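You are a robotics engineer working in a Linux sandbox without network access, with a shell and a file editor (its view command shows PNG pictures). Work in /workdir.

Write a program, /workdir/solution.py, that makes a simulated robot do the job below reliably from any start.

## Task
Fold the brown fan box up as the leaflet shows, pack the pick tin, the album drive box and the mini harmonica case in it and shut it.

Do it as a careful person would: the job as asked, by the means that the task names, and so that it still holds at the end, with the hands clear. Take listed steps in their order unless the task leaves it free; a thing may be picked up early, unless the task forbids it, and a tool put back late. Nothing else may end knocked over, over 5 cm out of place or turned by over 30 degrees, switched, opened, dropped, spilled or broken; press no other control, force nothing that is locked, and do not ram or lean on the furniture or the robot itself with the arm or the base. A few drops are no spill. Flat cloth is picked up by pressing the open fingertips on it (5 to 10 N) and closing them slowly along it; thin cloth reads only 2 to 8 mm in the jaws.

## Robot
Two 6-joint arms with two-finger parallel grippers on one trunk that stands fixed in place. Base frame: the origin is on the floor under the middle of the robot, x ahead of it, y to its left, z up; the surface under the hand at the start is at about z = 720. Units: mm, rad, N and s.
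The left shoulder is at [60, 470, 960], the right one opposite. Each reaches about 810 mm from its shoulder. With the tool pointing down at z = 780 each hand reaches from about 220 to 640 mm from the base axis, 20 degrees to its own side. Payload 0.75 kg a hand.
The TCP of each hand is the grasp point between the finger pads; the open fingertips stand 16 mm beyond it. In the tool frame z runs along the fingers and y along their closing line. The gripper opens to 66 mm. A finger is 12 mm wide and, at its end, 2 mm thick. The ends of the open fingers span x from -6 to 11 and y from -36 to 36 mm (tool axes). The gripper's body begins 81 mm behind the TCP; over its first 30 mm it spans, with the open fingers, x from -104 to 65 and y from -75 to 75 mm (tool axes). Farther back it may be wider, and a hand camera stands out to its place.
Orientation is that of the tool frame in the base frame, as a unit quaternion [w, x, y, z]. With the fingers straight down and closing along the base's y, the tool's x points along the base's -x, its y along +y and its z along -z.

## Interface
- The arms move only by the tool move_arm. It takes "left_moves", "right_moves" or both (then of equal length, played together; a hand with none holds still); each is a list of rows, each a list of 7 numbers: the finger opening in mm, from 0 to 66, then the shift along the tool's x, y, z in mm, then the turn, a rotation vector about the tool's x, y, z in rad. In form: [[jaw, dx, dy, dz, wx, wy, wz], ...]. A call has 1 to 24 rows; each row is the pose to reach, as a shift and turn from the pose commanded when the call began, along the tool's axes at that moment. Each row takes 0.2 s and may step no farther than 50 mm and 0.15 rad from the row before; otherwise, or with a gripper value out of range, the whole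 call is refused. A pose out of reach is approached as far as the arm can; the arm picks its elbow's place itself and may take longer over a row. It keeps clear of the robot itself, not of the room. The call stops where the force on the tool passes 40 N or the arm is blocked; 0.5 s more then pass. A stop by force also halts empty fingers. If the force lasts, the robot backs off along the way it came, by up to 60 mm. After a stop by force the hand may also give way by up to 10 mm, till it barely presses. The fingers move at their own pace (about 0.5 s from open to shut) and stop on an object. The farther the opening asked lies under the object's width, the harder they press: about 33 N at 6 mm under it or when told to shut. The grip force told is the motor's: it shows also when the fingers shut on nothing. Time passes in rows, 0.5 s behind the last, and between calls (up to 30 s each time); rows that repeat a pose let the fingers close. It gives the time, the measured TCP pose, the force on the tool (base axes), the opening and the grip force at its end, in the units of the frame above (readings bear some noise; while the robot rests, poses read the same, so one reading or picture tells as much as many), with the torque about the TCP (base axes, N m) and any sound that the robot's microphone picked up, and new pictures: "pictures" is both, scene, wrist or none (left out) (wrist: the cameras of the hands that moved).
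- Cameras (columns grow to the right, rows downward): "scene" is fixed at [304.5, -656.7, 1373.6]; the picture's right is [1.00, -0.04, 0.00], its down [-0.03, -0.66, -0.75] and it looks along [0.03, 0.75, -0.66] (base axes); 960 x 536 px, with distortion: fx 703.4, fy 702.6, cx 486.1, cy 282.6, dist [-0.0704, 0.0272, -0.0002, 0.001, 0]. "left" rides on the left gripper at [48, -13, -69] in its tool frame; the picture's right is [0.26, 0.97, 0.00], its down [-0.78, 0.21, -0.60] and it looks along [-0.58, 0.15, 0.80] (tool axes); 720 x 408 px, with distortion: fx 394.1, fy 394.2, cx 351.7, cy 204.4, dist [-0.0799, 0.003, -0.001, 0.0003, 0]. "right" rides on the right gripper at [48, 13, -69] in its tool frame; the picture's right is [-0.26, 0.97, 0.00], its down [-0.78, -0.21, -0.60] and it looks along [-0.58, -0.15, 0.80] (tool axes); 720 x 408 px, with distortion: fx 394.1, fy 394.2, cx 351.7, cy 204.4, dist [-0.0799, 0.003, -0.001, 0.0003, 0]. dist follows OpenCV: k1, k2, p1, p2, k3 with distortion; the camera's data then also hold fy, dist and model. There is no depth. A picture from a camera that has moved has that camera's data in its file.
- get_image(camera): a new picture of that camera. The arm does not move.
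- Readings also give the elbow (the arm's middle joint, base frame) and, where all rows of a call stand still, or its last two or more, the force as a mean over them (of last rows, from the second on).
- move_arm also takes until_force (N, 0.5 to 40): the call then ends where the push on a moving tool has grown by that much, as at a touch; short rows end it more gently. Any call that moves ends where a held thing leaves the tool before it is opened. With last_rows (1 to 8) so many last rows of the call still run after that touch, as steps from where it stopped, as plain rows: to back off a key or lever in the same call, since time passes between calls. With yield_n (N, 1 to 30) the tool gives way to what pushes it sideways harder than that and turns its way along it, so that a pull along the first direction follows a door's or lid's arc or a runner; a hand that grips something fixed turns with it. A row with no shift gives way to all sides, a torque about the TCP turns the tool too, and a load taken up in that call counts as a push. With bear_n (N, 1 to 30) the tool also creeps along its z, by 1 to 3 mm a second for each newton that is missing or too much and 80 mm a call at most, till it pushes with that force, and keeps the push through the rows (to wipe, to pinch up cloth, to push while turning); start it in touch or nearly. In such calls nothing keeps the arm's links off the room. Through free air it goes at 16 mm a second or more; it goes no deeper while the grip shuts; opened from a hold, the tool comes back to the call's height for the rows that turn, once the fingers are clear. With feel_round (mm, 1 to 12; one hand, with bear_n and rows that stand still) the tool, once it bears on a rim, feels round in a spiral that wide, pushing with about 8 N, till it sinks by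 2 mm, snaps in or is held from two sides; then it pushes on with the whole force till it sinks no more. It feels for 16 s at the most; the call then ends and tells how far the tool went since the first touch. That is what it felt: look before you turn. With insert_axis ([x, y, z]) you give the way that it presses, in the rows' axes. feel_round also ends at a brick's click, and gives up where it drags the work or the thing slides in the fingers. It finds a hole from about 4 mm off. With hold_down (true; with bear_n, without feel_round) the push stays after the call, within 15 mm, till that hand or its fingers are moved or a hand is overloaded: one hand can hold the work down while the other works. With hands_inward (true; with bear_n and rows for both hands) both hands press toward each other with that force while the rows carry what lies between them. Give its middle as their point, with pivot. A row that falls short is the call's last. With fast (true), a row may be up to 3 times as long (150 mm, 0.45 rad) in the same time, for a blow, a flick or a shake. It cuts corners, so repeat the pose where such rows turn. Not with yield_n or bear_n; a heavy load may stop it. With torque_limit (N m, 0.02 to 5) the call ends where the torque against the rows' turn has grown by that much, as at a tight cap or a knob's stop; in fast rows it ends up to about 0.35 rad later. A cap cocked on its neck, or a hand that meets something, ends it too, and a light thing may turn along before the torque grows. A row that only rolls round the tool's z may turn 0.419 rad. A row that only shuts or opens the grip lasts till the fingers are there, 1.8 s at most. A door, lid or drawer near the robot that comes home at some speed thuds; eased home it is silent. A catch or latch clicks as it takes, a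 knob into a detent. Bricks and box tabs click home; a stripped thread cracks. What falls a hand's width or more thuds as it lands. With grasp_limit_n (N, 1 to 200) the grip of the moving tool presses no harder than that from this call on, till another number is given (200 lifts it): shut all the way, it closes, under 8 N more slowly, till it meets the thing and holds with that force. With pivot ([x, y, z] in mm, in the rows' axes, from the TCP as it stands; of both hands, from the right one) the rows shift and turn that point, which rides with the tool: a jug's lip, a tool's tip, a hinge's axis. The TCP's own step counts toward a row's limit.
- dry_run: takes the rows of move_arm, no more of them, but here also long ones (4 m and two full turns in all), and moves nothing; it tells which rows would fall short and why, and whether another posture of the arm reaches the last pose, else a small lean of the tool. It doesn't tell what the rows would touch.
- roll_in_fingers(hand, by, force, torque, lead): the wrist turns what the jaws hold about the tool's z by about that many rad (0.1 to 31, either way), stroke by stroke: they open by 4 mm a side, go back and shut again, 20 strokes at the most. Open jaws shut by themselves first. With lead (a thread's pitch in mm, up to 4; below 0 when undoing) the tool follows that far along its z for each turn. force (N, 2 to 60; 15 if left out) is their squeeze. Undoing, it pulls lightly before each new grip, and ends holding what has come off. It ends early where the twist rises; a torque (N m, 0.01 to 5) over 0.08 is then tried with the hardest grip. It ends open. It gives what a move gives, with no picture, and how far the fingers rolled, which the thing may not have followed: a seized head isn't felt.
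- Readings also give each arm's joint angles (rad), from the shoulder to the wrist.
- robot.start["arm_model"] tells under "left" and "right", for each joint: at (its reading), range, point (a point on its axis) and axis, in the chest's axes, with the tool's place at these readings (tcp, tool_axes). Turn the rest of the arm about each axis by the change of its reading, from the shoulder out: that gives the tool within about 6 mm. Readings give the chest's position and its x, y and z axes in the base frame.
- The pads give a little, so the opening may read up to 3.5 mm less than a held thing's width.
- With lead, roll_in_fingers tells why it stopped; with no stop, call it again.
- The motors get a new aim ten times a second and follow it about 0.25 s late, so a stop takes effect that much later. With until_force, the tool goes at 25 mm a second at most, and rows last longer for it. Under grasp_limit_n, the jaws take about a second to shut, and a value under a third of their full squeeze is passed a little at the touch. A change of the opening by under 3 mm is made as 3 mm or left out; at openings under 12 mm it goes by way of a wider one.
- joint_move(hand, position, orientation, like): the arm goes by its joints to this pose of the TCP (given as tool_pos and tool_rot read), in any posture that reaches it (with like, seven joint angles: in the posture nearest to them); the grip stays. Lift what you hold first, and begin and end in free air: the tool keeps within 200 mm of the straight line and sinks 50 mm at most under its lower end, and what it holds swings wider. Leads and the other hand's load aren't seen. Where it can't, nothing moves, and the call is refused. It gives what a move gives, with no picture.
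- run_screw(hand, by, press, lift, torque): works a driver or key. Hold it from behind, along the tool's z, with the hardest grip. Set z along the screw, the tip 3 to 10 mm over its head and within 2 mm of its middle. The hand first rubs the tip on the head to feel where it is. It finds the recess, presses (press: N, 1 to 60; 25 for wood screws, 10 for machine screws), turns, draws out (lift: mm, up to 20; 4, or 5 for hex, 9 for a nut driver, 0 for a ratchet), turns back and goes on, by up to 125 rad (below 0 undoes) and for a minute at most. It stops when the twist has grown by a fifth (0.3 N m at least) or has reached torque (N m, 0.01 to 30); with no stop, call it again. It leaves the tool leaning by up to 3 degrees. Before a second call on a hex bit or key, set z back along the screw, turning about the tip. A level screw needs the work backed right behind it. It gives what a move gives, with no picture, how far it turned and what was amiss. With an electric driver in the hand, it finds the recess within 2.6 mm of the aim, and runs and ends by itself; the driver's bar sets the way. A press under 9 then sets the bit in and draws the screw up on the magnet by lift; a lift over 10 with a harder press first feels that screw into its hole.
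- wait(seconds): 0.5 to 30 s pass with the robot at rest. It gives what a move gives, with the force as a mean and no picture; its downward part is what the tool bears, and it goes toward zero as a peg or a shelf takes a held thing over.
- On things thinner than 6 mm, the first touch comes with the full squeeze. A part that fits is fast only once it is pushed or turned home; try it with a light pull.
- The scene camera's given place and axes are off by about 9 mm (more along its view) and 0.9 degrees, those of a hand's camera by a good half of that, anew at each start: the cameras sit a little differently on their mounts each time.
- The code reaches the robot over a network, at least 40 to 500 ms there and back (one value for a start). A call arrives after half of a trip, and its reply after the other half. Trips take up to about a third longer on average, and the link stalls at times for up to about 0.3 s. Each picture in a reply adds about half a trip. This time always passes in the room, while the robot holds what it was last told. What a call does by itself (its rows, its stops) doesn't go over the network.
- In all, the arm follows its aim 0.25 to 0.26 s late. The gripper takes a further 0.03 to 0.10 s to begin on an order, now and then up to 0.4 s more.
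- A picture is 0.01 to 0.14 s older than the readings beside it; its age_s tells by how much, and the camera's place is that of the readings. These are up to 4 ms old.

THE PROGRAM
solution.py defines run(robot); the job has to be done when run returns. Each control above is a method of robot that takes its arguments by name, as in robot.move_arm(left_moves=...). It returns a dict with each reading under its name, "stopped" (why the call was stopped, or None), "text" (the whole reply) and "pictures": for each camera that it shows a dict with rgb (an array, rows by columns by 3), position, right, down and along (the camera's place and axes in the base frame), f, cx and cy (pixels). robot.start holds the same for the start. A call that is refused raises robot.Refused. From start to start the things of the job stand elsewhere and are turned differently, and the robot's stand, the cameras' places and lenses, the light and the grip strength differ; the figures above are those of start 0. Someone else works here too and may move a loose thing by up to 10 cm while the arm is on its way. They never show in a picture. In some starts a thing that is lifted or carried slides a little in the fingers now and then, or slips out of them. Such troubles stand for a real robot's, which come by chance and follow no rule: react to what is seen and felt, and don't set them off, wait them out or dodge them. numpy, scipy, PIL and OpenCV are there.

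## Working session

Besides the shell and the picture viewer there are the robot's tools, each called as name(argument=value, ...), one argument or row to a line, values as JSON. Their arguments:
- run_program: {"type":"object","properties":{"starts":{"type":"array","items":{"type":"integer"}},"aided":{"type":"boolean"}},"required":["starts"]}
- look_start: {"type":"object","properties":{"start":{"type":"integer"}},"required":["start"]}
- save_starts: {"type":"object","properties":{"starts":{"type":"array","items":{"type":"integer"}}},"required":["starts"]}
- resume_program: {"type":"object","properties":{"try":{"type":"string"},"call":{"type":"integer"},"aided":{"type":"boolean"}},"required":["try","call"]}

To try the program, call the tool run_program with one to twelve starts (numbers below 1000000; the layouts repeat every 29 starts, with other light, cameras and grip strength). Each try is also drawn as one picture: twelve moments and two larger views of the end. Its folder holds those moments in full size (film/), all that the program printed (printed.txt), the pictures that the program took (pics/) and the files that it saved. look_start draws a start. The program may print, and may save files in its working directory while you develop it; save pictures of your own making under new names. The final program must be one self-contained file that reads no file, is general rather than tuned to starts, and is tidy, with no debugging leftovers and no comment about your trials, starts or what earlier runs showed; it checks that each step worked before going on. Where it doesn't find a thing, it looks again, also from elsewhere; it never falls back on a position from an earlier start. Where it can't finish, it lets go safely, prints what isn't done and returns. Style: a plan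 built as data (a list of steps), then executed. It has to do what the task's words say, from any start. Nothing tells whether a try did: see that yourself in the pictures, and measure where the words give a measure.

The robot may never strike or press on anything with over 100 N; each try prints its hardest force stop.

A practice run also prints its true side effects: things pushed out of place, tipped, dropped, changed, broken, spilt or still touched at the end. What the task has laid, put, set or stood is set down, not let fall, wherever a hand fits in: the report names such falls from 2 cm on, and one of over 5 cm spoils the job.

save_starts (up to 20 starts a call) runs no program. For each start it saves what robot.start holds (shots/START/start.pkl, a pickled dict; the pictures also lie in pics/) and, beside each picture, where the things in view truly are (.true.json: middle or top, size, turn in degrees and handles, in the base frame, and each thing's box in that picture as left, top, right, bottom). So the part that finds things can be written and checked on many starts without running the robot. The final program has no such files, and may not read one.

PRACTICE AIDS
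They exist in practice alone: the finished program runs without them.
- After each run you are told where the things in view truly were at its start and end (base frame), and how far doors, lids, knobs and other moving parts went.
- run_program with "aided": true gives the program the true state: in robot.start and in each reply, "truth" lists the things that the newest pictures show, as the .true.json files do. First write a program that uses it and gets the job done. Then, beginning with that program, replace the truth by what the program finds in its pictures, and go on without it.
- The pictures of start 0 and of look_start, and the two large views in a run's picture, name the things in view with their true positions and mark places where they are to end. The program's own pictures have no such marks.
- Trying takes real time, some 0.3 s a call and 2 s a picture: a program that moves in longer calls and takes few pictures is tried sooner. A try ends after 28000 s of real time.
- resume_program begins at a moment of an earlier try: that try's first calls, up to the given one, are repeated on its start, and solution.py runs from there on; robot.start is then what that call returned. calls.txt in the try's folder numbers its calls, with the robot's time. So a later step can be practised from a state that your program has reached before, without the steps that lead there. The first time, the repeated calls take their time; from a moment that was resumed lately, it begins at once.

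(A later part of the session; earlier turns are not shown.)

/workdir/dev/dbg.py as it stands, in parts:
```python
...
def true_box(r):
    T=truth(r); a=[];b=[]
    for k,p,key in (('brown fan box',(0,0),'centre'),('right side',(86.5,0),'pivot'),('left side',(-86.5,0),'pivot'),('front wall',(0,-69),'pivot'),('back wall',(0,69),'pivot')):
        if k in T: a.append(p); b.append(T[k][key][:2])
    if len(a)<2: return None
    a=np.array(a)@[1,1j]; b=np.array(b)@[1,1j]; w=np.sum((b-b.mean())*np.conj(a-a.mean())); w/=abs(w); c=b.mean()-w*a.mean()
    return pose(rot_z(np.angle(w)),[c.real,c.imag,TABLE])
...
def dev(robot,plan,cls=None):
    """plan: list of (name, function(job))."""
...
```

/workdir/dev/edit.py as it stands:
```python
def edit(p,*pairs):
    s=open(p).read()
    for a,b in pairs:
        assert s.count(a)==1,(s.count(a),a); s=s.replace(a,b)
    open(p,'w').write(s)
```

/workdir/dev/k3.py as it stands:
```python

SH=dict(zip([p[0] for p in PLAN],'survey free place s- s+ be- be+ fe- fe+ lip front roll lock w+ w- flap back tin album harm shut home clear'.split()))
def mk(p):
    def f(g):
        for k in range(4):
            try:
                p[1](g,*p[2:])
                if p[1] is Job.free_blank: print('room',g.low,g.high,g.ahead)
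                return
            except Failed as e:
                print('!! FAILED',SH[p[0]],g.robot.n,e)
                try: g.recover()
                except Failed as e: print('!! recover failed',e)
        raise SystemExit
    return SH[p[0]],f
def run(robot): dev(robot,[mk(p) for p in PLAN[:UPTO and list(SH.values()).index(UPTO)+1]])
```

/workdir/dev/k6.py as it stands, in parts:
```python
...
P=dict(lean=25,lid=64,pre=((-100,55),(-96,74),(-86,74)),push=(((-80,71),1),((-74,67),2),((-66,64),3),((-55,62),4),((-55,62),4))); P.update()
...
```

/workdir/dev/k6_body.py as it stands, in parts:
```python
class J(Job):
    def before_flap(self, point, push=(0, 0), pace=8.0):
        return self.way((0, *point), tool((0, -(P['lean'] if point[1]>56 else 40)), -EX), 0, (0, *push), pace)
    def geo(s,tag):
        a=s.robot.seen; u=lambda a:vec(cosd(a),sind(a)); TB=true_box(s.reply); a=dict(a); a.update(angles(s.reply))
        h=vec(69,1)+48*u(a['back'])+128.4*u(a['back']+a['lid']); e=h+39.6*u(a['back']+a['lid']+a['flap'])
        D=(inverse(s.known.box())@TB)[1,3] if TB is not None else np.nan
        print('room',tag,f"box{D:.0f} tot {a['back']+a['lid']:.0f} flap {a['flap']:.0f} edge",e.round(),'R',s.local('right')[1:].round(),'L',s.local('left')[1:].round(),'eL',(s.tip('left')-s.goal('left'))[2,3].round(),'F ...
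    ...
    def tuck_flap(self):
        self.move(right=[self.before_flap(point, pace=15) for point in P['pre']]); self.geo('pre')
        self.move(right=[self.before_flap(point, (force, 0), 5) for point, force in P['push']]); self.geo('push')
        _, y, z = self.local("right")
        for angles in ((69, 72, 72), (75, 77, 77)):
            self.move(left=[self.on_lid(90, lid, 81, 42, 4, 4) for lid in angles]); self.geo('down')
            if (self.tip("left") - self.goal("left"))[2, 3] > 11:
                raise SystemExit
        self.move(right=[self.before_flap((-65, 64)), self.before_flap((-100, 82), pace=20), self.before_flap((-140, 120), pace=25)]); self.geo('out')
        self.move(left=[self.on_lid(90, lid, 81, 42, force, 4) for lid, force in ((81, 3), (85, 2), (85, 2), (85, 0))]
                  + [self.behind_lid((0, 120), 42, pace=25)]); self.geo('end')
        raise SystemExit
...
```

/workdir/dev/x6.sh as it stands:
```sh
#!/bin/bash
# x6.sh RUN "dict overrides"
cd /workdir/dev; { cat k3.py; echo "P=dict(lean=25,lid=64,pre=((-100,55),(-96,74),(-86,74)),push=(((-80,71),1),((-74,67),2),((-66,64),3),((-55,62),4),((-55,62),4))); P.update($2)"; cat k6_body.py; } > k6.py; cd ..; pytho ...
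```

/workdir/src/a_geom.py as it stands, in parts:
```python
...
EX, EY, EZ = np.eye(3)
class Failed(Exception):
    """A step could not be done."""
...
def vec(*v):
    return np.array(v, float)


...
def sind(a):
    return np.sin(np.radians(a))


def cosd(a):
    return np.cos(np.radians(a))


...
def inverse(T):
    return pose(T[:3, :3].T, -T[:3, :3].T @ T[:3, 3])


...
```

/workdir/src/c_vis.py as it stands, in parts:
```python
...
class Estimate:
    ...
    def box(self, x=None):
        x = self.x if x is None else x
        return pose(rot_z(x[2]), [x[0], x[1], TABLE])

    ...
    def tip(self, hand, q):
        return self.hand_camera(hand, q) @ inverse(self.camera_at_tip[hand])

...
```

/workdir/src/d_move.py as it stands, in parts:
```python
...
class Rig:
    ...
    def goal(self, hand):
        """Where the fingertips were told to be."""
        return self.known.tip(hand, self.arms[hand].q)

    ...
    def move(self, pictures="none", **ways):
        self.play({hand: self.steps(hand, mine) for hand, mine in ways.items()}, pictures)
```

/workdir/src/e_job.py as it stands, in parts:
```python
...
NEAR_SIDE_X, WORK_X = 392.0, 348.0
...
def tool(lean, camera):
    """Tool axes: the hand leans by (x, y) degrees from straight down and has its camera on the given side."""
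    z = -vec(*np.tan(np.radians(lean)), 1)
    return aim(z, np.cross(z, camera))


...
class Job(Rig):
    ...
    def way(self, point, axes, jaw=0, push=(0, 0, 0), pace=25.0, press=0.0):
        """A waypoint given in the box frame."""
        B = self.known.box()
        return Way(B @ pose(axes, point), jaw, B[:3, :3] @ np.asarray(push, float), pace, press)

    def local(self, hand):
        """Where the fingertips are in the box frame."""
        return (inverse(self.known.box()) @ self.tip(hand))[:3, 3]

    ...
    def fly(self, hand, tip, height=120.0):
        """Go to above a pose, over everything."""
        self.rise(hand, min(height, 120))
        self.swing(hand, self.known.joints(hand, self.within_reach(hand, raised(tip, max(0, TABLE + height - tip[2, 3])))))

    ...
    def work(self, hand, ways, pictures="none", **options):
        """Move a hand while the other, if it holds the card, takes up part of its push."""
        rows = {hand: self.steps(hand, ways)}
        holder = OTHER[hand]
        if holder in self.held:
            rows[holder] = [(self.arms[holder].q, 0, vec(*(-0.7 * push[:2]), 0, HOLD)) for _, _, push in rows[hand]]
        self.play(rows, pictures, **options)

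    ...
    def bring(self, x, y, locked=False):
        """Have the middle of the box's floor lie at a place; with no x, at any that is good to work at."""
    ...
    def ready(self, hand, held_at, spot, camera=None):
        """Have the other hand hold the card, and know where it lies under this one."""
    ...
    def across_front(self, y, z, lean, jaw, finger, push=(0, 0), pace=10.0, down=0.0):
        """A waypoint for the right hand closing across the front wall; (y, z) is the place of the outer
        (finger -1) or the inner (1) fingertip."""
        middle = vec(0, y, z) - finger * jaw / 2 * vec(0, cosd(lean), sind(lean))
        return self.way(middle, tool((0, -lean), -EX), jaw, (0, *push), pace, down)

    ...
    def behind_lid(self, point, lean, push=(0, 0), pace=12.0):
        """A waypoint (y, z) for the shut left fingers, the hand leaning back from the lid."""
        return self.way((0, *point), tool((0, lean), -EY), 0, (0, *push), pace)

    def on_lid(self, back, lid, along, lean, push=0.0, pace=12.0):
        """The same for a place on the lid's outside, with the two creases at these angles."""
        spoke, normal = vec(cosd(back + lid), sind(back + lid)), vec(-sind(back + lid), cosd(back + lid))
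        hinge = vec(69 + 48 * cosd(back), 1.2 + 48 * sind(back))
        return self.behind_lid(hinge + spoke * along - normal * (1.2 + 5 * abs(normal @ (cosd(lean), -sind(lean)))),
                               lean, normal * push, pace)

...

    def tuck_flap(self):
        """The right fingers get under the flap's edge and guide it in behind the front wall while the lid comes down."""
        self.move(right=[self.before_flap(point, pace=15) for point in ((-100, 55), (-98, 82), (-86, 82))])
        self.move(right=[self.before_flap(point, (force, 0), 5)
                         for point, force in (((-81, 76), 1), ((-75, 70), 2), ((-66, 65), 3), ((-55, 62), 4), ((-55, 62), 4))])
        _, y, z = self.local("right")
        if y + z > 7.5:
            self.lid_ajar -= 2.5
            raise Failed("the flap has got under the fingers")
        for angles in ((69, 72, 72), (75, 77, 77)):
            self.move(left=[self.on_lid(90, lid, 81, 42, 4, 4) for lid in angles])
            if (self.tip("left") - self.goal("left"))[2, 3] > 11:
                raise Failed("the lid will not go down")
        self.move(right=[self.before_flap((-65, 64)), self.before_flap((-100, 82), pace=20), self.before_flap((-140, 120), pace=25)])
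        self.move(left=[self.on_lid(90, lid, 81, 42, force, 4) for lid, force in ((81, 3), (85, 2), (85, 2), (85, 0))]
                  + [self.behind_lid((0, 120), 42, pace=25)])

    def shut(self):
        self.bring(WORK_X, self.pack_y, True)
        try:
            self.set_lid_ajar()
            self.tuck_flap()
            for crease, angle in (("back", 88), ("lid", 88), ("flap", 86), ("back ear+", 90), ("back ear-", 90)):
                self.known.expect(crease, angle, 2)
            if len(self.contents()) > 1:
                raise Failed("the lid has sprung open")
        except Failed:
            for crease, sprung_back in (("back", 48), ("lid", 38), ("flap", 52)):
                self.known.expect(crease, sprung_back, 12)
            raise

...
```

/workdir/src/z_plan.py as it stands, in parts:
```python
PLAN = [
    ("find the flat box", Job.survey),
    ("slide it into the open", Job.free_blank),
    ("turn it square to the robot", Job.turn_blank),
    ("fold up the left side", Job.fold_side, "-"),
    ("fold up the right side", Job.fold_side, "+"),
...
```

View /workdir/runs/092_start84/film.png

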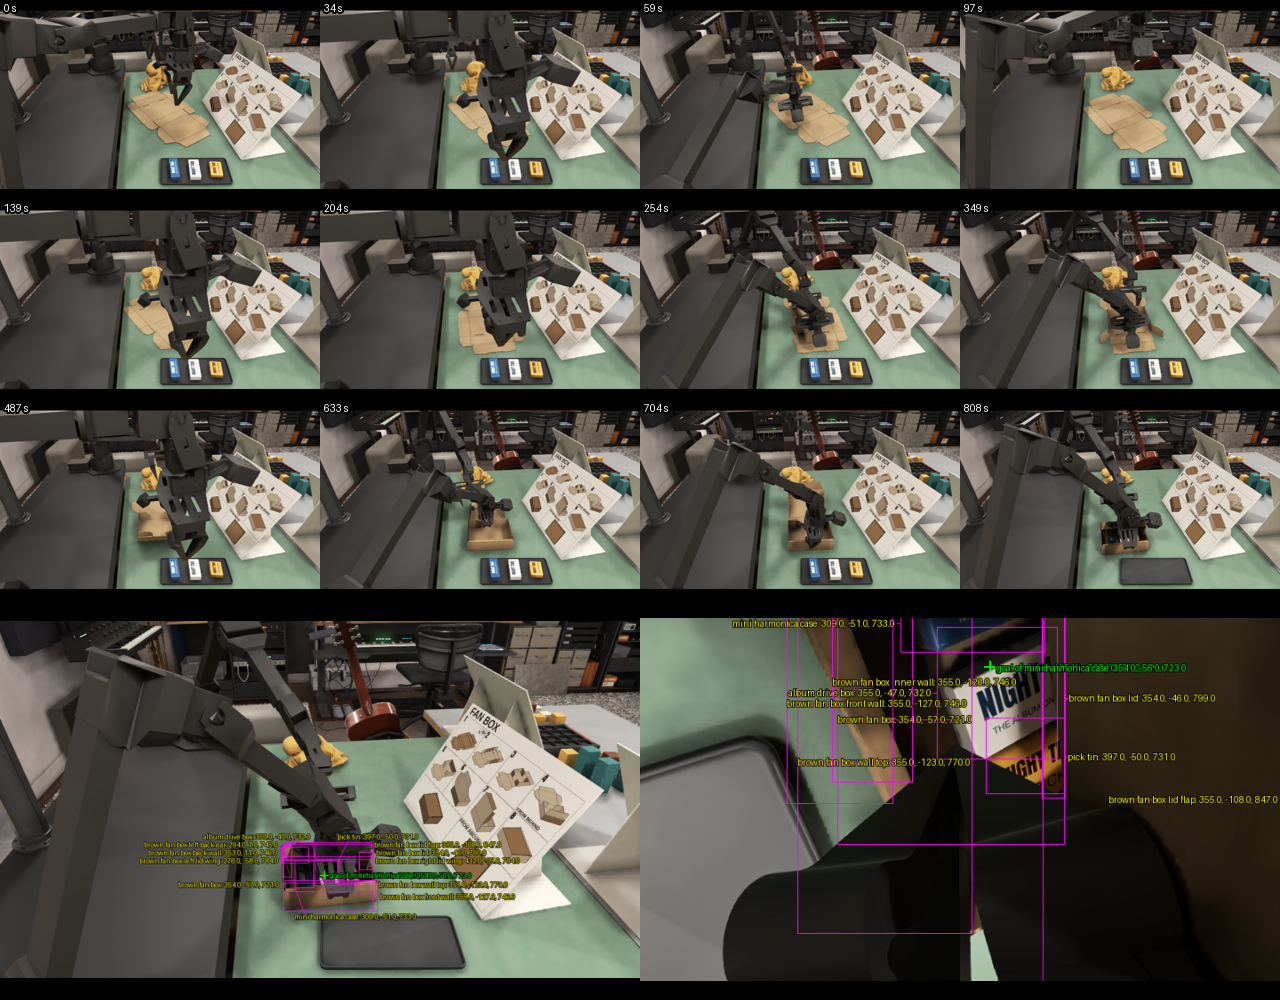

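```bash
cd /workdir/dev; python - <<'EOF'
from edit import edit
edit('k6_body.py',("""    def before_flap(self, point, push=(0, 0), pace=8.0):
        return self.way((0, *point), tool((0, -(P['lean'] if point[1]>56 else 40)), -EX), 0, (0, *push), pace)""",
"""    def before_flap(self, point, push=(0, 0), pace=8.0, lean=40):
        return self.way((0, *point), tool((0, -lean), -EX), 0, (0, *push), pace)"""),
("self.before_flap(point, pace=15) for point in P['pre']","self.before_flap(point, pace=15,lean=P['lean'] if point[1]>56 else 40) for point in P['pre']"),
("self.before_flap(point, (force, 0), 5) for","self.before_flap(point, (force, 0), 5, P['lean']) for"),
("""        for angles in ((69, 72, 72), (75, 77, 77)):
            self.move(left=[self.on_lid(90, lid, 81, 42, 4, 4) for lid in angles]); self.geo('down')""",
"""        for angles,lean in zip(((69, 72, 72), (75, 77, 77)),P['leans']):
            self.move(left=[self.on_lid(90, lid, 81, 42, 4, 4) for lid in angles],right=[self.before_flap(P['tip'],(4,0),5,lean)]); self.geo('down')"""))
edit('x6.sh',("lid=64,","lid=64,leans=(36,44),tip=(-55,62),"))
EOF
./x6.sh 091_start84 ""
```

```text
resume 091_start84 call 417
```

resume_program(
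  try="091_start84",
  call=417,
  aided=true,
)

```text
start 84: the program ran to its end; ended at 813 s after 12 calls; force stops 0; side effects: none; picture: runs/094_start84/film.png
truly, at the start (base frame, mm): brown fan box middle [368.0, 176.0, 722.0], turned -153.0 degrees; pick tin middle [517.0, -233.0, 732.0], turned 79.0 degrees; brown fan box inside top [369.0, 175.0, 723.0], turned -153.0 degrees; album drive box middle [444.0, -225.0, 733.0], turned 84.0 degrees; mini harmonica case middle [374.0, -217.0, 734.0], turned 88.0 degrees; merchandise tray middle [446.0, -225.0, 725.0], turned 83.0 degrees; brown fan box right side middle [270.0, 125.0, 722.0], turned to -0.0 degrees (shut 90.0, open 0.0); brown fan box right back ear middle [313.0, 43.0, 722.0], turned to 0.2 degrees (shut 90.0, open 0.0); brown fan box back wall middle [411.0, 94.0, 722.0], turned to 0.2 degrees (shut 90.0, open 0.0); brown fan box right front ear middle [226.0, 210.0, 722.0], turned to -0.0 degrees (shut 90.0, open 0.0); brown fan box front wall middle [325.0, 259.0, 722.0], turned to 0.2 degrees (shut 90.0, open 0.0); brown fan box right lid wing middle [364.0, -33.0, 722.0], turned to -0.0 degrees (shut 90.0, open 0.0); brown fan box wall top middle [312.0, 283.0, 723.0], turned to 0.0 degrees (shut 90.0, open 0.0); brown fan box lid flap middle [490.0, -59.0, 722.0], turned to -0.0 degrees (shut 90.0, open 0.0); brown fan box inner wall middle [300.0, 307.0, 723.0], turned to 0.0 degrees (shut 90.0, open 0.0); brown fan box left side middle [466.0, 227.0, 722.0], turned to -0.0 degrees (shut 90.0, open 0.0)
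truly, at the end (base frame, mm): brown fan box middle [350.0, -55.0, 721.0], turned 0.0 degrees; brown fan box lid middle [350.0, -47.0, 776.0], turned to 86.8 degrees (shut 90.0, open 0.0); brown fan box wall top middle [351.0, -121.0, 770.0], turned to 87.5 degrees (shut 90.0, open 0.0); brown fan box back wall middle [350.0, 15.0, 746.0], turned to 86.9 degrees (shut 90.0, open 0.0); brown fan box left lid wing middle [272.0, -53.0, 759.0], turned to 102.8 degrees (shut 90.0, open 0.0); brown fan box lid flap middle [351.0, -113.0, 764.0], turned to 91.0 degrees (shut 90.0, open 0.0); brown fan box front wall middle [351.0, -125.0, 746.0], turned to 89.4 degrees (shut 90.0, open 0.0); brown fan box inner wall middle [351.0, -118.0, 746.0], turned to 91.7 degrees (shut 90.0, open 0.0); brown fan box left side middle [264.0, -56.0, 746.0], turned to 89.9 degrees (shut 90.0, open 0.0); brown fan box right side middle [437.0, -55.0, 746.0], turned to 90.1 degrees (shut 90.0, open 0.0); merchandise tray middle [446.0, -225.0, 725.0], turned 83.0 degrees; folded tour t-shirt middle [431.0, -441.0, 772.0], turned -90.0 degrees; box leaflet middle [706.0, 20.0, 853.0], turned -85.0 degrees
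truly, parts that move: brown fan box right side turns from 90 (shut) to 0 (open) degrees: -0 at the start, -0 to 90.1 on the way, 90.1 at the end; brown fan box right back ear turns from 90 (shut) to 0 (open) degrees: 0.2 at the start, 0.2 to 90.1 on the way, 89.4 at the end; brown fan box back wall turns from 90 (shut) to 0 (open) degrees: 0.2 at the start, 0.2 to 90.5 on the way, 86.9 at the end; brown fan box right front ear turns from 90 (shut) to 0 (open) degrees: -0 at the start, -0 to -0 on the way, -0 at the end; brown fan box front wall turns from 90 (shut) to 0 (open) degrees: 0.2 at the start, 0.2 to 89.4 on the way, 89.4 at the end; brown fan box right lid wing turns from 90 (shut) to 0 (open) degrees: -0 at the start, -0 to -0 on the way, -0 at the end; brown fan box wall top turns from 90 (shut) to 0 (open) degrees: 0 at the start, 0 to 87.6 on the way, 87.5 at the end; brown fan box lid flap turns from 90 (shut) to 0 (open) degrees: -0 at the start, -0 to 128.5 on the way, 91 at the end
room: from 091_start84
room pre box-1 tot 151 flap 48 edge [-81.  98.] R [-88.  72.] L [-2. 84.] eL -3.0 FL [-3.  6.  3.]
room push box-3 tot 148 flap 101 edge [-54.  80.] R [-60.  58.] L [-3. 86.] eL -1.0 FL [-4.  8. 11.]
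room down box-5 tot 156 flap 122 edge [-44.  62.] R [-50.  60.] L [-8. 78.] eL 1.0 FL [-4.  7. 10.]
room down box-5 tot 162 flap 128 edge [-39.  51.] R [-50.  60.] L [-10.  72.] eL 1.0 FL [-3.  6.  9.]
room out box-5 tot 166 flap 96 edge [-60.  42.] R [-140.  120.] L [-10.  69.] eL -2.0 FL [-1.  3.  6.]
room end box-5 tot 174 flap 91 edge [-60.  24.] R [-141.  120.] L [  1. 120.] eL 0.0 FL [ 5. -7. -4.]
!! gave up
s-=90 fe-=90 be-=90 s+=91 fe+=89 be+=90 inner=92 top=88 front=90 w+=103 w-=103 flap=91 lid=87 back=87
```

```bash
cd /workdir/dev; ./x6.sh 091_start84 "lid=72"
```

```text
resume 091_start84 call 417
```

resume_program(
  try="091_start84",
  call=417,
  aided=true,
)

```text
start 84: the program ran to its end; ended at 813 s after 12 calls; force stops 0; side effects: none; picture: runs/095_start84/film.png
truly, at the start (base frame, mm): brown fan box middle [368.0, 176.0, 722.0], turned -153.0 degrees; pick tin middle [517.0, -233.0, 732.0], turned 79.0 degrees; brown fan box inside top [369.0, 175.0, 723.0], turned -153.0 degrees; album drive box middle [444.0, -225.0, 733.0], turned 84.0 degrees; mini harmonica case middle [374.0, -217.0, 734.0], turned 88.0 degrees; merchandise tray middle [446.0, -225.0, 725.0], turned 83.0 degrees; brown fan box right side middle [270.0, 125.0, 722.0], turned to -0.0 degrees (shut 90.0, open 0.0); brown fan box right back ear middle [313.0, 43.0, 722.0], turned to 0.2 degrees (shut 90.0, open 0.0); brown fan box back wall middle [411.0, 94.0, 722.0], turned to 0.2 degrees (shut 90.0, open 0.0); brown fan box right front ear middle [226.0, 210.0, 722.0], turned to -0.0 degrees (shut 90.0, open 0.0); brown fan box front wall middle [325.0, 259.0, 722.0], turned to 0.2 degrees (shut 90.0, open 0.0); brown fan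 box right lid wing middle [364.0, -33.0, 722.0], turned to -0.0 degrees (shut 90.0, open 0.0); brown fan box wall top middle [312.0, 283.0, 723.0], turned to 0.0 degrees (shut 90.0, open 0.0); brown fan box lid flap middle [490.0, -59.0, 722.0], turned to -0.0 degrees (shut 90.0, open 0.0); brown fan box inner wall middle [300.0, 307.0, 723.0], turned to 0.0 degrees (shut 90.0, open 0.0); brown fan box left side middle [466.0, 227.0, 722.0], turned to -0.0 degrees (shut 90.0, open 0.0)
truly, at the end (base frame, mm): brown fan box middle [349.0, -53.0, 721.0], turned -1.0 degrees; brown fan box lid middle [349.0, -44.0, 780.0], turned to 83.9 degrees (shut 90.0, open 0.0); brown fan box wall top middle [349.0, -119.0, 770.0], turned to 87.5 degrees (shut 90.0, open 0.0); brown fan box lid flap middle [349.0, -110.0, 771.0], turned to 92.2 degrees (shut 90.0, open 0.0); brown fan box left lid wing middle [271.0, -49.0, 763.0], turned to 102.9 degrees (shut 90.0, open 0.0); brown fan box front wall middle [349.0, -122.0, 746.0], turned to 89.4 degrees (shut 90.0, open 0.0); brown fan box inner wall middle [349.0, -115.0, 746.0], turned to 91.7 degrees (shut 90.0, open 0.0); brown fan box left side middle [263.0, -52.0, 746.0], turned to 89.9 degrees (shut 90.0, open 0.0); merchandise tray middle [446.0, -225.0, 725.0], turned 83.0 degrees; folded tour t-shirt middle [431.0, -441.0, 772.0], turned -90.0 degrees; box leaflet middle [706.0, 20.0, 853.0], turned -85.0 degrees
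truly, parts that move: brown fan box right side turns from 90 (shut) to 0 (open) degrees: -0 at the start, -0 to 90.1 on the way, 90.1 at the end; brown fan box right back ear turns from 90 (shut) to 0 (open) degrees: 0.2 at the start, 0.2 to 90 on the way, 89.4 at the end; brown fan box back wall turns from 90 (shut) to 0 (open) degrees: 0.2 at the start, 0.2 to 90.5 on the way, 86.6 at the end; brown fan box right front ear turns from 90 (shut) to 0 (open) degrees: -0 at the start, -0 to -0 on the way, -0 at the end; brown fan box front wall turns from 90 (shut) to 0 (open) degrees: 0.2 at the start, 0.2 to 89.4 on the way, 89.4 at the end; brown fan box right lid wing turns from 90 (shut) to 0 (open) degrees: -0 at the start, -0 to -0 on the way, -0 at the end; brown fan box wall top turns from 90 (shut) to 0 (open) degrees: 0 at the start, 0 to 87.6 on the way, 87.5 at the end; brown fan box lid flap turns from 90 (shut) to 0 (open) degrees: -0 at the start, -0 to 124.3 on the way, 92.2 at the end
room: from 091_start84
room pre box-2 tot 159 flap 51 edge [-86.  76.] R [-90.  71.] L [-6. 76.] eL -2.0 FL [-3.  5.  4.]
room push box-3 tot 157 flap 116 edge [-47.  60.] R [-55.  59.] L [-7. 78.] eL 0.0 FL [-3.  6.  7.]
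room down box-2 tot 160 flap 122 edge [-44.  55.] R [-51.  61.] L [-7. 75.] eL -2.0 FL [-4.  7.  8.]
room down box-2 tot 164 flap 124 edge [-42.  47.] R [-51.  60.] L [-8. 70.] eL -1.0 FL [-4.  9.  9.]
room out box-2 tot 167 flap 96 edge [-60.  39.] R [-140.  120.] L [-8. 68.] eL -3.0 FL [-2.  5.  6.]
room end box-3 tot 170 flap 92 edge [-60.  31.] R [-141.  120.] L [  2. 119.] eL -1.0 FL [ 3. -6. -4.]
!! gave up
s-=90 fe-=90 be-=90 s+=91 fe+=89 be+=90 inner=92 top=88 front=90 w+=103 w-=103 flap=92 lid=84 back=87
```

```bash
cd /workdir/dev; ./x6.sh 091_start84 "lid=60"
```

```text
resume 091_start84 call 417
```

resume_program(
  try="091_start84",
  call=417,
  aided=true,
)

```text
start 84: the program ran to its end; ended at 813 s after 12 calls; force stops 0; side effects: none; picture: runs/096_start84/film.png
truly, at the start (base frame, mm): brown fan box middle [368.0, 176.0, 722.0], turned -153.0 degrees; pick tin middle [517.0, -233.0, 732.0], turned 79.0 degrees; brown fan box inside top [369.0, 175.0, 723.0], turned -153.0 degrees; album drive box middle [444.0, -225.0, 733.0], turned 84.0 degrees; mini harmonica case middle [374.0, -217.0, 734.0], turned 88.0 degrees; merchandise tray middle [446.0, -225.0, 725.0], turned 83.0 degrees; brown fan box right side middle [270.0, 125.0, 722.0], turned to -0.0 degrees (shut 90.0, open 0.0); brown fan box right back ear middle [313.0, 43.0, 722.0], turned to 0.2 degrees (shut 90.0, open 0.0); brown fan box back wall middle [411.0, 94.0, 722.0], turned to 0.2 degrees (shut 90.0, open 0.0); brown fan box right front ear middle [226.0, 210.0, 722.0], turned to -0.0 degrees (shut 90.0, open 0.0); brown fan box front wall middle [325.0, 259.0, 722.0], turned to 0.2 degrees (shut 90.0, open 0.0); brown fan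 box right lid wing middle [364.0, -33.0, 722.0], turned to -0.0 degrees (shut 90.0, open 0.0); brown fan box wall top middle [312.0, 283.0, 723.0], turned to 0.0 degrees (shut 90.0, open 0.0); brown fan box lid flap middle [490.0, -59.0, 722.0], turned to -0.0 degrees (shut 90.0, open 0.0); brown fan box inner wall middle [300.0, 307.0, 723.0], turned to 0.0 degrees (shut 90.0, open 0.0); brown fan box left side middle [466.0, 227.0, 722.0], turned to -0.0 degrees (shut 90.0, open 0.0)
truly, at the end (base frame, mm): brown fan box middle [352.0, -58.0, 721.0], turned 1.0 degrees; brown fan box lid middle [352.0, -50.0, 776.0], turned to 87.0 degrees (shut 90.0, open 0.0); brown fan box wall top middle [353.0, -124.0, 770.0], turned to 87.4 degrees (shut 90.0, open 0.0); brown fan box back wall middle [351.0, 12.0, 746.0], turned to 86.9 degrees (shut 90.0, open 0.0); brown fan box left lid wing middle [274.0, -56.0, 759.0], turned to 102.5 degrees (shut 90.0, open 0.0); brown fan box lid flap middle [353.0, -115.0, 764.0], turned to 91.0 degrees (shut 90.0, open 0.0); brown fan box left back ear middle [292.0, 7.0, 746.0], turned to 89.4 degrees (shut 90.0, open 0.0); brown fan box front wall middle [353.0, -127.0, 746.0], turned to 89.4 degrees (shut 90.0, open 0.0); brown fan box inner wall middle [353.0, -120.0, 746.0], turned to 91.8 degrees (shut 90.0, open 0.0); brown fan box left side middle [266.0, -59.0, 746.0], turned to 89.9 degrees (shut 90.0, open 0.0); brown fan box right side middle [439.0, -57.0, 746.0], turned to 90.1 degrees (shut 90.0, open 0.0); merchandise tray middle [446.0, -225.0, 725.0], turned 83.0 degrees; folded tour t-shirt middle [431.0, -441.0, 772.0], turned -90.0 degrees; box leaflet middle [706.0, 20.0, 853.0], turned -85.0 degrees
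truly, parts that move: brown fan box right side turns from 90 (shut) to 0 (open) degrees: -0 at the start, -0 to 90.1 on the way, 90.1 at the end; brown fan box right back ear turns from 90 (shut) to 0 (open) degrees: 0.2 at the start, 0.2 to 90.1 on the way, 89.4 at the end; brown fan box back wall turns from 90 (shut) to 0 (open) degrees: 0.2 at the start, 0.2 to 90.5 on the way, 86.9 at the end; brown fan box right front ear turns from 90 (shut) to 0 (open) degrees: -0 at the start, -0 to -0 on the way, -0 at the end; brown fan box front wall turns from 90 (shut) to 0 (open) degrees: 0.2 at the start, 0.2 to 89.4 on the way, 89.4 at the end; brown fan box right lid wing turns from 90 (shut) to 0 (open) degrees: -0 at the start, -0 to -0 on the way, -0 at the end; brown fan box wall top turns from 90 (shut) to 0 (open) degrees: 0 at the start, 0 to 87.6 on the way, 87.4 at the end; brown fan box lid flap turns from 90 (shut) to 0 (open) degrees: -0 at the start, -0 to 125.4 on the way, 91 at the end
room: from 091_start84
room pre box-1 tot 147 flap 48 edge [-77. 109.] R [-88.  71.] L [ 0. 89.] eL -3.0 FL [-2.  5.  3.]
room push box-3 tot 143 flap 103 edge [-50.  90.] R [-55.  60.] L [ 1. 91.] eL -0.0 FL [-4.  8.  7.]
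room down box-8 tot 149 flap 110 edge [-49.  75.] R [-56.  56.] L [-9. 85.] eL 8.0 FL [-4.  8. 14.]
room down box-8 tot 158 flap 125 edge [-41.  59.] R [-51.  58.] L [-11.  77.] eL 6.0 FL [-2.  6. 12.]
room out box-8 tot 164 flap 95 edge [-60.  46.] R [-140.  120.] L [-10.  70.] eL -1.0 FL [0. 2. 5.]
room end box-8 tot 174 flap 91 edge [-60.  23.] R [-140.  120.] L [  1. 120.] eL -0.0 FL [ 5. -7. -4.]
!! gave up
s-=90 fe-=90 be-=90 s+=91 fe+=89 be+=90 inner=92 top=88 front=90 w+=103 w-=103 flap=91 lid=87 back=88
```

```bash
cd /workdir/dev; python - <<'EOF'
from edit import edit
s=open('../src/e_job.py').read()
old=s[s.index('    def tuck_flap(self):'):s.index('    def shut(self):')]
new='''    def tuck_flap(self):
        """The right fingers, held steeply, bend the flap in by its edge; they lean back out of the way as the lid comes down."""
        self.move(right=[self.before_flap(point, lean, pace=15) for point, lean in (((-100, 55), 40), ((-96, 74), 25), ((-86, 74), 25))])
        self.move(right=[self.before_flap(point, 25, force, 5)
                         for point, force in (((-80, 71), 1), ((-74, 67), 2), ((-66, 64), 3), ((-55, 62), 4), ((-55, 62), 4))])
        if self.local("right")[1:].sum() > 10.5:
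            self.lid_ajar -= 3
            raise Failed("the fingers have missed the flap's edge")
        for angles, lean in (((69, 72, 72), 37), ((75, 78, 78), 47)):
            self.move(left=[self.on_lid(90, lid, 81, 42, 4, 4) for lid in angles], right=[self.before_flap((-55, 62), lean, 4, 5)])
        self.move(right=[self.before_flap((-65, 64), 45), self.before_flap((-100, 82), pace=20), self.before_flap((-140, 120), pace=25)])
        if (self.tip("left") - self.goal("left"))[2, 3] > 9:
            self.lid_ajar += 3
            raise Failed("the lid will not go down")
        self.move(left=[self.on_lid(90, lid, 81, 42, force, 4) for lid, force in ((81, 3), (85, 2), (85, 2), (85, 0))]
                  + [self.behind_lid((0, 120), 42, pace=25)])

'''
edit('../src/e_job.py',(old,new),
('''    def before_flap(self, point, push=(0, 0), pace=8.0):
        return self.way((0, *point), tool((0, -40), -EX), 0, (0, *push), pace)''',
'''    def before_flap(self, point, lean=40, push=0.0, pace=8.0):
        return self.way((0, *point), tool((0, -lean), -EX), 0, EY * push, pace)'''))
EOF
cat > k7_body.py <<'EOF'

class J(Job):
    def geo(s,tag):
        a=dict(s.robot.seen); a.update(angles(s.reply)); TB=true_box(s.reply)
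        T=inverse(s.known.box())@s.tip('right'); p=T[:3,3]+T[:3,1]*np.sign(T[1,1])*s.reply['right_width']/2
        D=(inverse(s.known.box())@TB)[1,3] if TB is not None else np.nan
        print('room',tag,f"box{D:.0f} {a['front']:.0f}/{a['top']:.0f}/{a['inner']:.0f} s{a['side+']:.0f},{a['side-']:.0f} e{a['front ear+']:.0f},{a['front ear-']:.0f}",p[1:].round(),'F',np.round(s.reply['right_ft_force'][1:]))
    def roll_front(self):
        def inner(y, z, lean, jaw, push=(0, 0), pace=8.0):
            return self.across_front(y, z, lean, jaw, 1, push, pace)
        def over(angle):
            spoke, ahead = vec(sind(angle), cosd(angle)), vec(cosd(angle), -sind(angle))
            r=np.interp(angle,P['at'],P['r'])
            return inner(*(vec(-69, 49.1) + r * spoke - 1.1 * ahead), 28 - angle / 11, 45, min(P['f0'] + angle / P['df'], P['fmax']) * ahead)
        self.bring(WORK_X, self.roll_y)
        self.ready("right", (0, 20), (0, -70))
        self.fly("right", inner(-150, 110, 28, 45).tip)
        z=49+P['r'][0]
        self.work("right", [inner(-150, 110, 28, 45, pace=25), inner(-150, 55, 28, 45, pace=20), inner(-125, 56, 28, 45, (1, 0), 12),
                            inner(-98, z-2, 28, 45, (2, 0)), inner(-75, z, 28, 45, (3, 0))]); self.geo('up')
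        for a in range(0,106,15):
            self.work("right", [over(a)], kneading=True); self.geo(a)
        raise SystemExit
def run(robot): dev(robot,[mk(p) for p in PLAN],J)
EOF
cat > x7.sh <<'EOF'
#!/bin/bash
cd /workdir/dev; { cat k3.py; echo "P=dict(at=(0,105),r=(17,17),f0=3,df=15,fmax=8); P.update($2)"; cat k7_body.py; } > k7.py; cd ..; python dev/mk.py k7.py $1 roll
EOF
chmod +x x7.sh; ./x7.sh 091_start81 ""; sed -n '/== roll/,/FAILED/p' ../runs/091_start81/full.txt | cut -c1-170
```

```text
resume 091_start81 call 217
== roll @ 217
222 l [ -3 -78   5] e[ 1 -1  1] F[ 4 -4 -5] w0 | front=38 box[ -6 -90] -1 
   see l257/0/2   off[3.7 2.8] 0.5 inner=16±5(28) front=47±2(38)
   see r45/2/1   off[2.2 1.1] 0.3 front=46±2(38) inner=14±4(28)
232 r [ -4 -91  55] e[-4  4  0] F[-5 -5  3] w45 | inner=30 front=80 fe+=89 s+=89 
233 r [ -3 -76  36] e[-3 -3 -3] F[-6 -3 10] w46 | top=18 front=84 inner=116 
234 r [ -5 -52  16] e[-5  0 -6] F[-4 -7  5] w35 | inner=124 front=86 top=14 
235 r [ -2 -55   0] e[-2  0 -3] F[-1 -7 22] w35 | top=12 
236 r [ -3 -55   1] e[-3 -1 -6] F[ -1  -4 -11] w35 | front=85 inner=122 
237 r [ -2 -56   1] e[-2  6 -6] F[2 3 1] w32 | inner=128 top=4 stopped in row 2 (left hand): the force on the tool passed its limit at 40 N (the readings are from after t
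!! FAILED roll 237 the arm was stopped: stopped in row 2 (left hand): the force on the tool passed its limit at 40 N (the readings are from after the stop) (hand on the o
```

```bash
cd /workdir/dev; sed -i 's/k7.py $1 roll/k7.py $1 lip/' x7.sh; ./x7.sh 091_start81 ""
```

```text
resume 091_start81 call 203
```

resume_program(
  try="091_start81",
  call=203,
  aided=true,
)

```text
start 81: the program ran to its end; ended at 723 s after 135 calls; force stops 6, the hardest at 40 N; side effects: fb tray was pushed out of place; picture: runs/097_start81/film.png
truly, at the start (base frame, mm): brown fan box middle [447.0, 211.0, 721.0], turned 173.0 degrees; pick tin middle [328.0, -153.0, 732.0], turned -95.0 degrees; brown fan box inside top [446.0, 209.0, 723.0], turned 173.0 degrees; album drive box middle [402.0, -154.0, 733.0], turned -90.0 degrees; mini harmonica case middle [472.0, -154.0, 734.0], turned -86.0 degrees; brown fan box right side middle [337.0, 225.0, 721.0], turned to 0.0 degrees (shut 90.0, open 0.0); brown fan box right back ear middle [325.0, 133.0, 721.0], turned to 0.0 degrees (shut 90.0, open 0.0); merchandise tray middle [400.0, -154.0, 725.0], turned -90.0 degrees; brown fan box back wall middle [435.0, 118.0, 721.0], turned to -0.0 degrees (shut 90.0, open 0.0); brown fan box lid flap middle [413.0, -52.0, 721.0], turned to 0.0 degrees (shut 90.0, open 0.0); brown fan box right front ear middle [349.0, 319.0, 721.0], turned to -0.0 degrees (shut 90.0, open 0.0); brown fan box front wall middle [458.0, 303.0, 721.0], turned to -0.0 degrees (shut 90.0, open 0.0); brown fan box right lid wing middle [324.0, 41.0, 721.0], turned to 0.0 degrees (shut 90.0, open 0.0); folded tour t-shirt middle [431.0, -341.0, 772.0], turned -90.0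 degrees; brown fan box lid middle [424.0, 31.0, 721.0], turned to 0.0 degrees (shut 90.0, open 0.0); brown fan box wall top middle [462.0, 331.0, 721.0], turned to -0.0 degrees (shut 90.0, open 0.0)
truly, at the end (base frame, mm): brown fan box middle [361.0, 13.0, 736.0], turned 6.0 degrees; pick tin middle [348.0, -76.0, 732.0], turned -106.0 degrees; brown fan box inside top [361.0, 15.0, 737.0], turned 6.0 degrees; album drive box middle [403.0, -99.0, 733.0], turned -113.0 degrees; mini harmonica case middle [470.0, -114.0, 734.0], turned -102.0 degrees; brown fan box inner wall middle [370.0, -64.0, 806.0], turned to 77.3 degrees (shut 90.0, open 0.0); brown fan box wall top middle [372.0, -81.0, 789.0], turned to 6.4 degrees (shut 90.0, open 0.0); brown fan box right front ear middle [426.0, -43.0, 769.0], turned to 87.3 degrees (shut 90.0, open 0.0); brown fan box front wall middle [370.0, -67.0, 766.0], turned to 51.1 degrees (shut 90.0, open 0.0); brown fan box left front ear middle [311.0, -53.0, 768.0], turned to 92.9 degrees (shut 90.0, open 0.0); tour t-shirt middle [370.0, 562.0, 757.0], its own corners (two of the hem, then the upper outer ends) [[360.0, 478.0, 722.0], [343.0, 570.0, 722.0], [471.0, 579.0, 721.0], [295.0, 505.0, 721.0]], the middle of its top edge [439.0, 650.0, 727.0], 17% lying open; brown fan box right side middle [448.0, 26.0, 760.0], turned to 88.7 degrees (shut 90.0, open 0.0); brown fan box left side middle [275.0, 7.0, 760.0], turned to 90.4 degrees (shut 90.0, open 0.0); brown fan box lid flap middle [332.0, 276.0, 722.0], turned to 1.2 degrees (shut 90.0, open 0.0); brown fan box right back ear middle [413.0, 90.0, 751.0], turned to 85.7 degrees (shut 90.0, open 0.0); merchandise tray middle [400.0, -90.0, 725.0], turned -106.0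 degrees
truly, parts that move: brown fan box right side turns from 90 (shut) to 0 (open) degrees: 0 at the start, 0 to 160.8 on the way, 88.7 at the end; brown fan box right back ear turns from 90 (shut) to 0 (open) degrees: 0 at the start, -78.3 to 155.4 on the way, 85.7 at the end; brown fan box back wall turns from 90 (shut) to 0 (open) degrees: -0 at the start, -5.7 to 11.6 on the way, 1.9 at the end; brown fan box lid flap turns from 90 (shut) to 0 (open) degrees: 0 at the start, 0 to 1.3 on the way, 1.2 at the end; brown fan box right front ear turns from 90 (shut) to 0 (open) degrees: -0 at the start, -78.3 to 153.7 on the way, 87.3 at the end; brown fan box front wall turns from 90 (shut) to 0 (open) degrees: -0 at the start, -0.1 to 90.2 on the way, 51.1 at the end; brown fan box right lid wing turns from 90 (shut) to 0 (open) degrees: 0 at the start, 0 to 1.3 on the way, 1.2 at the end; brown fan box lid turns from 90 (shut) to 0 (open) degrees: 0 at the start, -0.1 to 23.1 on the way, 5.8 at the end
room: from 091_start81
241 r [-16 -69   0] e[-16  -4 -66] F[-3 -5  0] w32 | inner=128 top=10 box[-14 -17] 0 stopped in row 6 (right hand): the force on the tool passed its limit at 40 N (the re
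!! FAILED roll 241 the arm was stopped: stopped in row 6 (right hand): the force on the tool passed its limit at 40 N (the readings are from after the stop); the commande
243 r [-25 -86  26] e[-13 -15 -94] F[ 1  1 -2] w34 | inner=126 back=5 box[-21 -36] -1 tilt 8 stopped in row 8 (right hand): the force on the tool passed its limit at 40 N
244 r [ -10 -146   33] e[ -22  274 -284] F[-5 -2  1] w32 | back=-0 inner=128 lid=2 pic->[ -4 -84  12] y-98 alb->[  73 -115   13] y-99 min->[ 143 -115   14] y-87 mer->[ 41
!! recover failed the right arm was stopped: stopped (right hand): the force on the tool passed its limit at 40 N (the readings are from after the stop); the commanded po
246 r [   0 -184  110] e[ -13  235 -208] F[-6 -5 -1] w39 | top=6 lid=13 back=2 box[  -1 -143] 5 tilt 25 stopped (right hand): the force on the tool passed its limit at 40
!! FAILED roll 246 the right arm was stopped: stopped (right hand): the force on the tool passed its limit at 40 N (the readings are from after the stop); the commanded p
300 r [ 11 -74  23] e[ 11 -22   1] F[ 7  5 -1] w38 | front=90 fe+=101 fe-=106 pic->[-18 -81  17] y-104 t9 alb->[  30 -111   13] y-113 min->[  96 -128   14] y-102 mer->[39
!! FAILED roll 300 the arm was stopped: stopped in row 8 (right hand): the force on the tool passed its limit at 40 N (the readings are from after the stop); the commande
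328 r [ 14 -78  22] e[ 14 -25   1] F[ 7  5 -1] w38 | front=90 fe+=96 fe-=101 s-=90 s+=89 pic->[-23 -86  17] y-104 t9 alb->[  29 -117   13] y-113 min->[  94 -140   14] y-1
!! FAILED roll 328 the arm was stopped: stopped in row 8 (right hand): the force on the tool passed its limit at 40 N (the readings are from after the stop); the commande
!! gave up
s-=90 fe-=93 be-=91 s+=89 fe+=87 be+=86 inner=77 top=6 front=51 back=2 lid=6 w+=1 flap=1
```

```bash
cd /workdir/dev; sed -i 's/p\[1\](g,\*p\[2:\])/getattr(g,p[1].__name__)(*p[2:])/' k3.py; grep -n getattr k3.py; grep -c "def tuck_flap" ../src/e_job.py; grep -n "lean in (((69" ../src/e_job.py; ./x7.sh 091_start81 ""
```

```text
7:                getattr(g,p[1].__name__)(*p[2:])
1
781:        for angles, lean in (((69, 72, 72), 37), ((75, 78, 78), 47)):
resume 091_start81 call 203
```

resume_program(
  try="091_start81",
  call=203,
  aided=true,
)

```text
start 81: the program ran to its end; ended at 511 s after 37 calls; force stops 0; side effects: fan box is still touched; fan box inner is still touched; picture: runs/098_start81/film.png
truly, at the start (base frame, mm): brown fan box middle [447.0, 211.0, 721.0], turned 173.0 degrees; pick tin middle [328.0, -153.0, 732.0], turned -95.0 degrees; brown fan box inside top [446.0, 209.0, 723.0], turned 173.0 degrees; album drive box middle [402.0, -154.0, 733.0], turned -90.0 degrees; mini harmonica case middle [472.0, -154.0, 734.0], turned -86.0 degrees; brown fan box right side middle [337.0, 225.0, 721.0], turned to 0.0 degrees (shut 90.0, open 0.0); brown fan box right back ear middle [325.0, 133.0, 721.0], turned to 0.0 degrees (shut 90.0, open 0.0); merchandise tray middle [400.0, -154.0, 725.0], turned -90.0 degrees; brown fan box back wall middle [435.0,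 118.0, 721.0], turned to -0.0 degrees (shut 90.0, open 0.0); brown fan box lid flap middle [413.0, -52.0, 721.0], turned to 0.0 degrees (shut 90.0, open 0.0); brown fan box right front ear middle [349.0, 319.0, 721.0], turned to -0.0 degrees (shut 90.0, open 0.0); brown fan box front wall middle [458.0, 303.0, 721.0], turned to -0.0 degrees (shut 90.0, open 0.0); brown fan box right lid wing middle [324.0, 41.0, 721.0], turned to 0.0 degrees (shut 90.0, open 0.0); folded tour t-shirt middle [431.0, -341.0, 772.0], turned -90.0 degrees; brown fan box lid middle [424.0, 31.0, 721.0], turned to 0.0 degrees (shut 90.0, open 0.0); brown fan box wall top middle [462.0, 331.0, 721.0], turned to -0.0 degrees (shut 90.0, open 0.0)
truly, at the end (base frame, mm): brown fan box middle [344.0, 9.0, 721.0], turned -1.0 degrees; pick tin middle [328.0, -153.0, 732.0], turned -95.0 degrees; brown fan box inside top [344.0, 11.0, 723.0], turned -1.0 degrees; album drive box middle [402.0, -154.0, 733.0], turned -90.0 degrees; mini harmonica case middle [472.0, -154.0, 734.0], turned -86.0 degrees; brown fan box wall top middle [342.0, -64.0, 773.0], turned to 13.3 degrees (shut 90.0, open 0.0); brown fan box front wall middle [342.0, -62.0, 746.0], turned to 84.7 degrees (shut 90.0, open 0.0); brown fan box inner wall middle [342.0, -45.0, 761.0], turned to 120.4 degrees (shut 90.0, open 0.0); brown fan box back wall middle [346.0, 102.0, 721.0], turned to 0.1 degrees (shut 90.0, open 0.0); brown fan box right front ear middle [400.0, -58.0, 746.0], turned to 89.2 degrees (shut 90.0, open 0.0); brown fan box right back ear middle [405.0, 75.0, 746.0], turned to 86.2 degrees (shut 90.0, open 0.0); brown fan box left back ear middle [287.0, 76.0, 744.0], turned to 90.5 degrees (shut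 90.0, open 0.0); brown fan box left front ear middle [286.0, -55.0, 745.0], turned to 90.0 degrees (shut 90.0, open 0.0); brown fan box right side middle [430.0, 7.0, 746.0], turned to 89.3 degrees (shut 90.0, open 0.0); brown fan box left side middle [258.0, 11.0, 746.0], turned to 91.9 degrees (shut 90.0, open 0.0); merchandise tray middle [400.0, -154.0, 725.0], turned -90.0 degrees
truly, parts that move: brown fan box right side turns from 90 (shut) to 0 (open) degrees: 0 at the start, 0 to 91.9 on the way, 89.3 at the end; brown fan box right back ear turns from 90 (shut) to 0 (open) degrees: 0 at the start, 0 to 86.4 on the way, 86.2 at the end; brown fan box back wall turns from 90 (shut) to 0 (open) degrees: -0 at the start, -0 to 0.2 on the way, 0.1 at the end; brown fan box lid flap turns from 90 (shut) to 0 (open) degrees: 0 at the start, 0 to 0 on the way, 0 at the end; brown fan box right front ear turns from 90 (shut) to 0 (open) degrees: -0 at the start, -0 to 90.1 on the way, 89.2 at the end; brown fan box front wall turns from 90 (shut) to 0 (open) degrees: -0 at the start, -0.1 to 90.6 on the way, 84.7 at the end; brown fan box right lid wing turns from 90 (shut) to 0 (open) degrees: 0 at the start, 0 to 0.1 on the way, 0.1 at the end; brown fan box lid turns from 90 (shut) to 0 (open) degrees: 0 at the start, -0.1 to 0 on the way, -0 at the end
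room: from 091_start81
room up box-1 78/3/32 s89,92 e89,90 [-71.  67.] F [-5.  3.]
room 0 box-1 82/3/32 s89,92 e89,90 [-67.  66.] F [-6.  3.]
room 15 box-1 87/3/32 s89,92 e89,90 [-61.  66.] F [-6.  3.]
room 30 box-1 90/4/35 s89,92 e90,90 [-56.  65.] F [-6.  4.]
room 45 box-1 90/8/45 s89,92 e90,90 [-53.  62.] F [-7.  7.]
room 60 box-1 91/12/55 s89,92 e90,90 [-50.  58.] F [-6.  9.]
room 75 box-1 90/15/69 s89,92 e90,90 [-48.  55.] F [-5. 10.]
room 90 box-1 89/15/97 s89,92 e90,90 [-50.  49.] F [-4. 10.]
room 105 box-1 85/13/120 s89,92 e89,90 [-55.  43.] F [-3. 10.]
!! gave up
s-=92 fe-=90 be-=91 s+=89 fe+=90 be+=87 inner=120 top=13 front=85
```

```bash
cd /workdir/dev; ./x7.sh 091_start81 "at=(0,45,105),r=(12,13,17),f0=4,df=9,fmax=8"
```

```text
resume 091_start81 call 203
```

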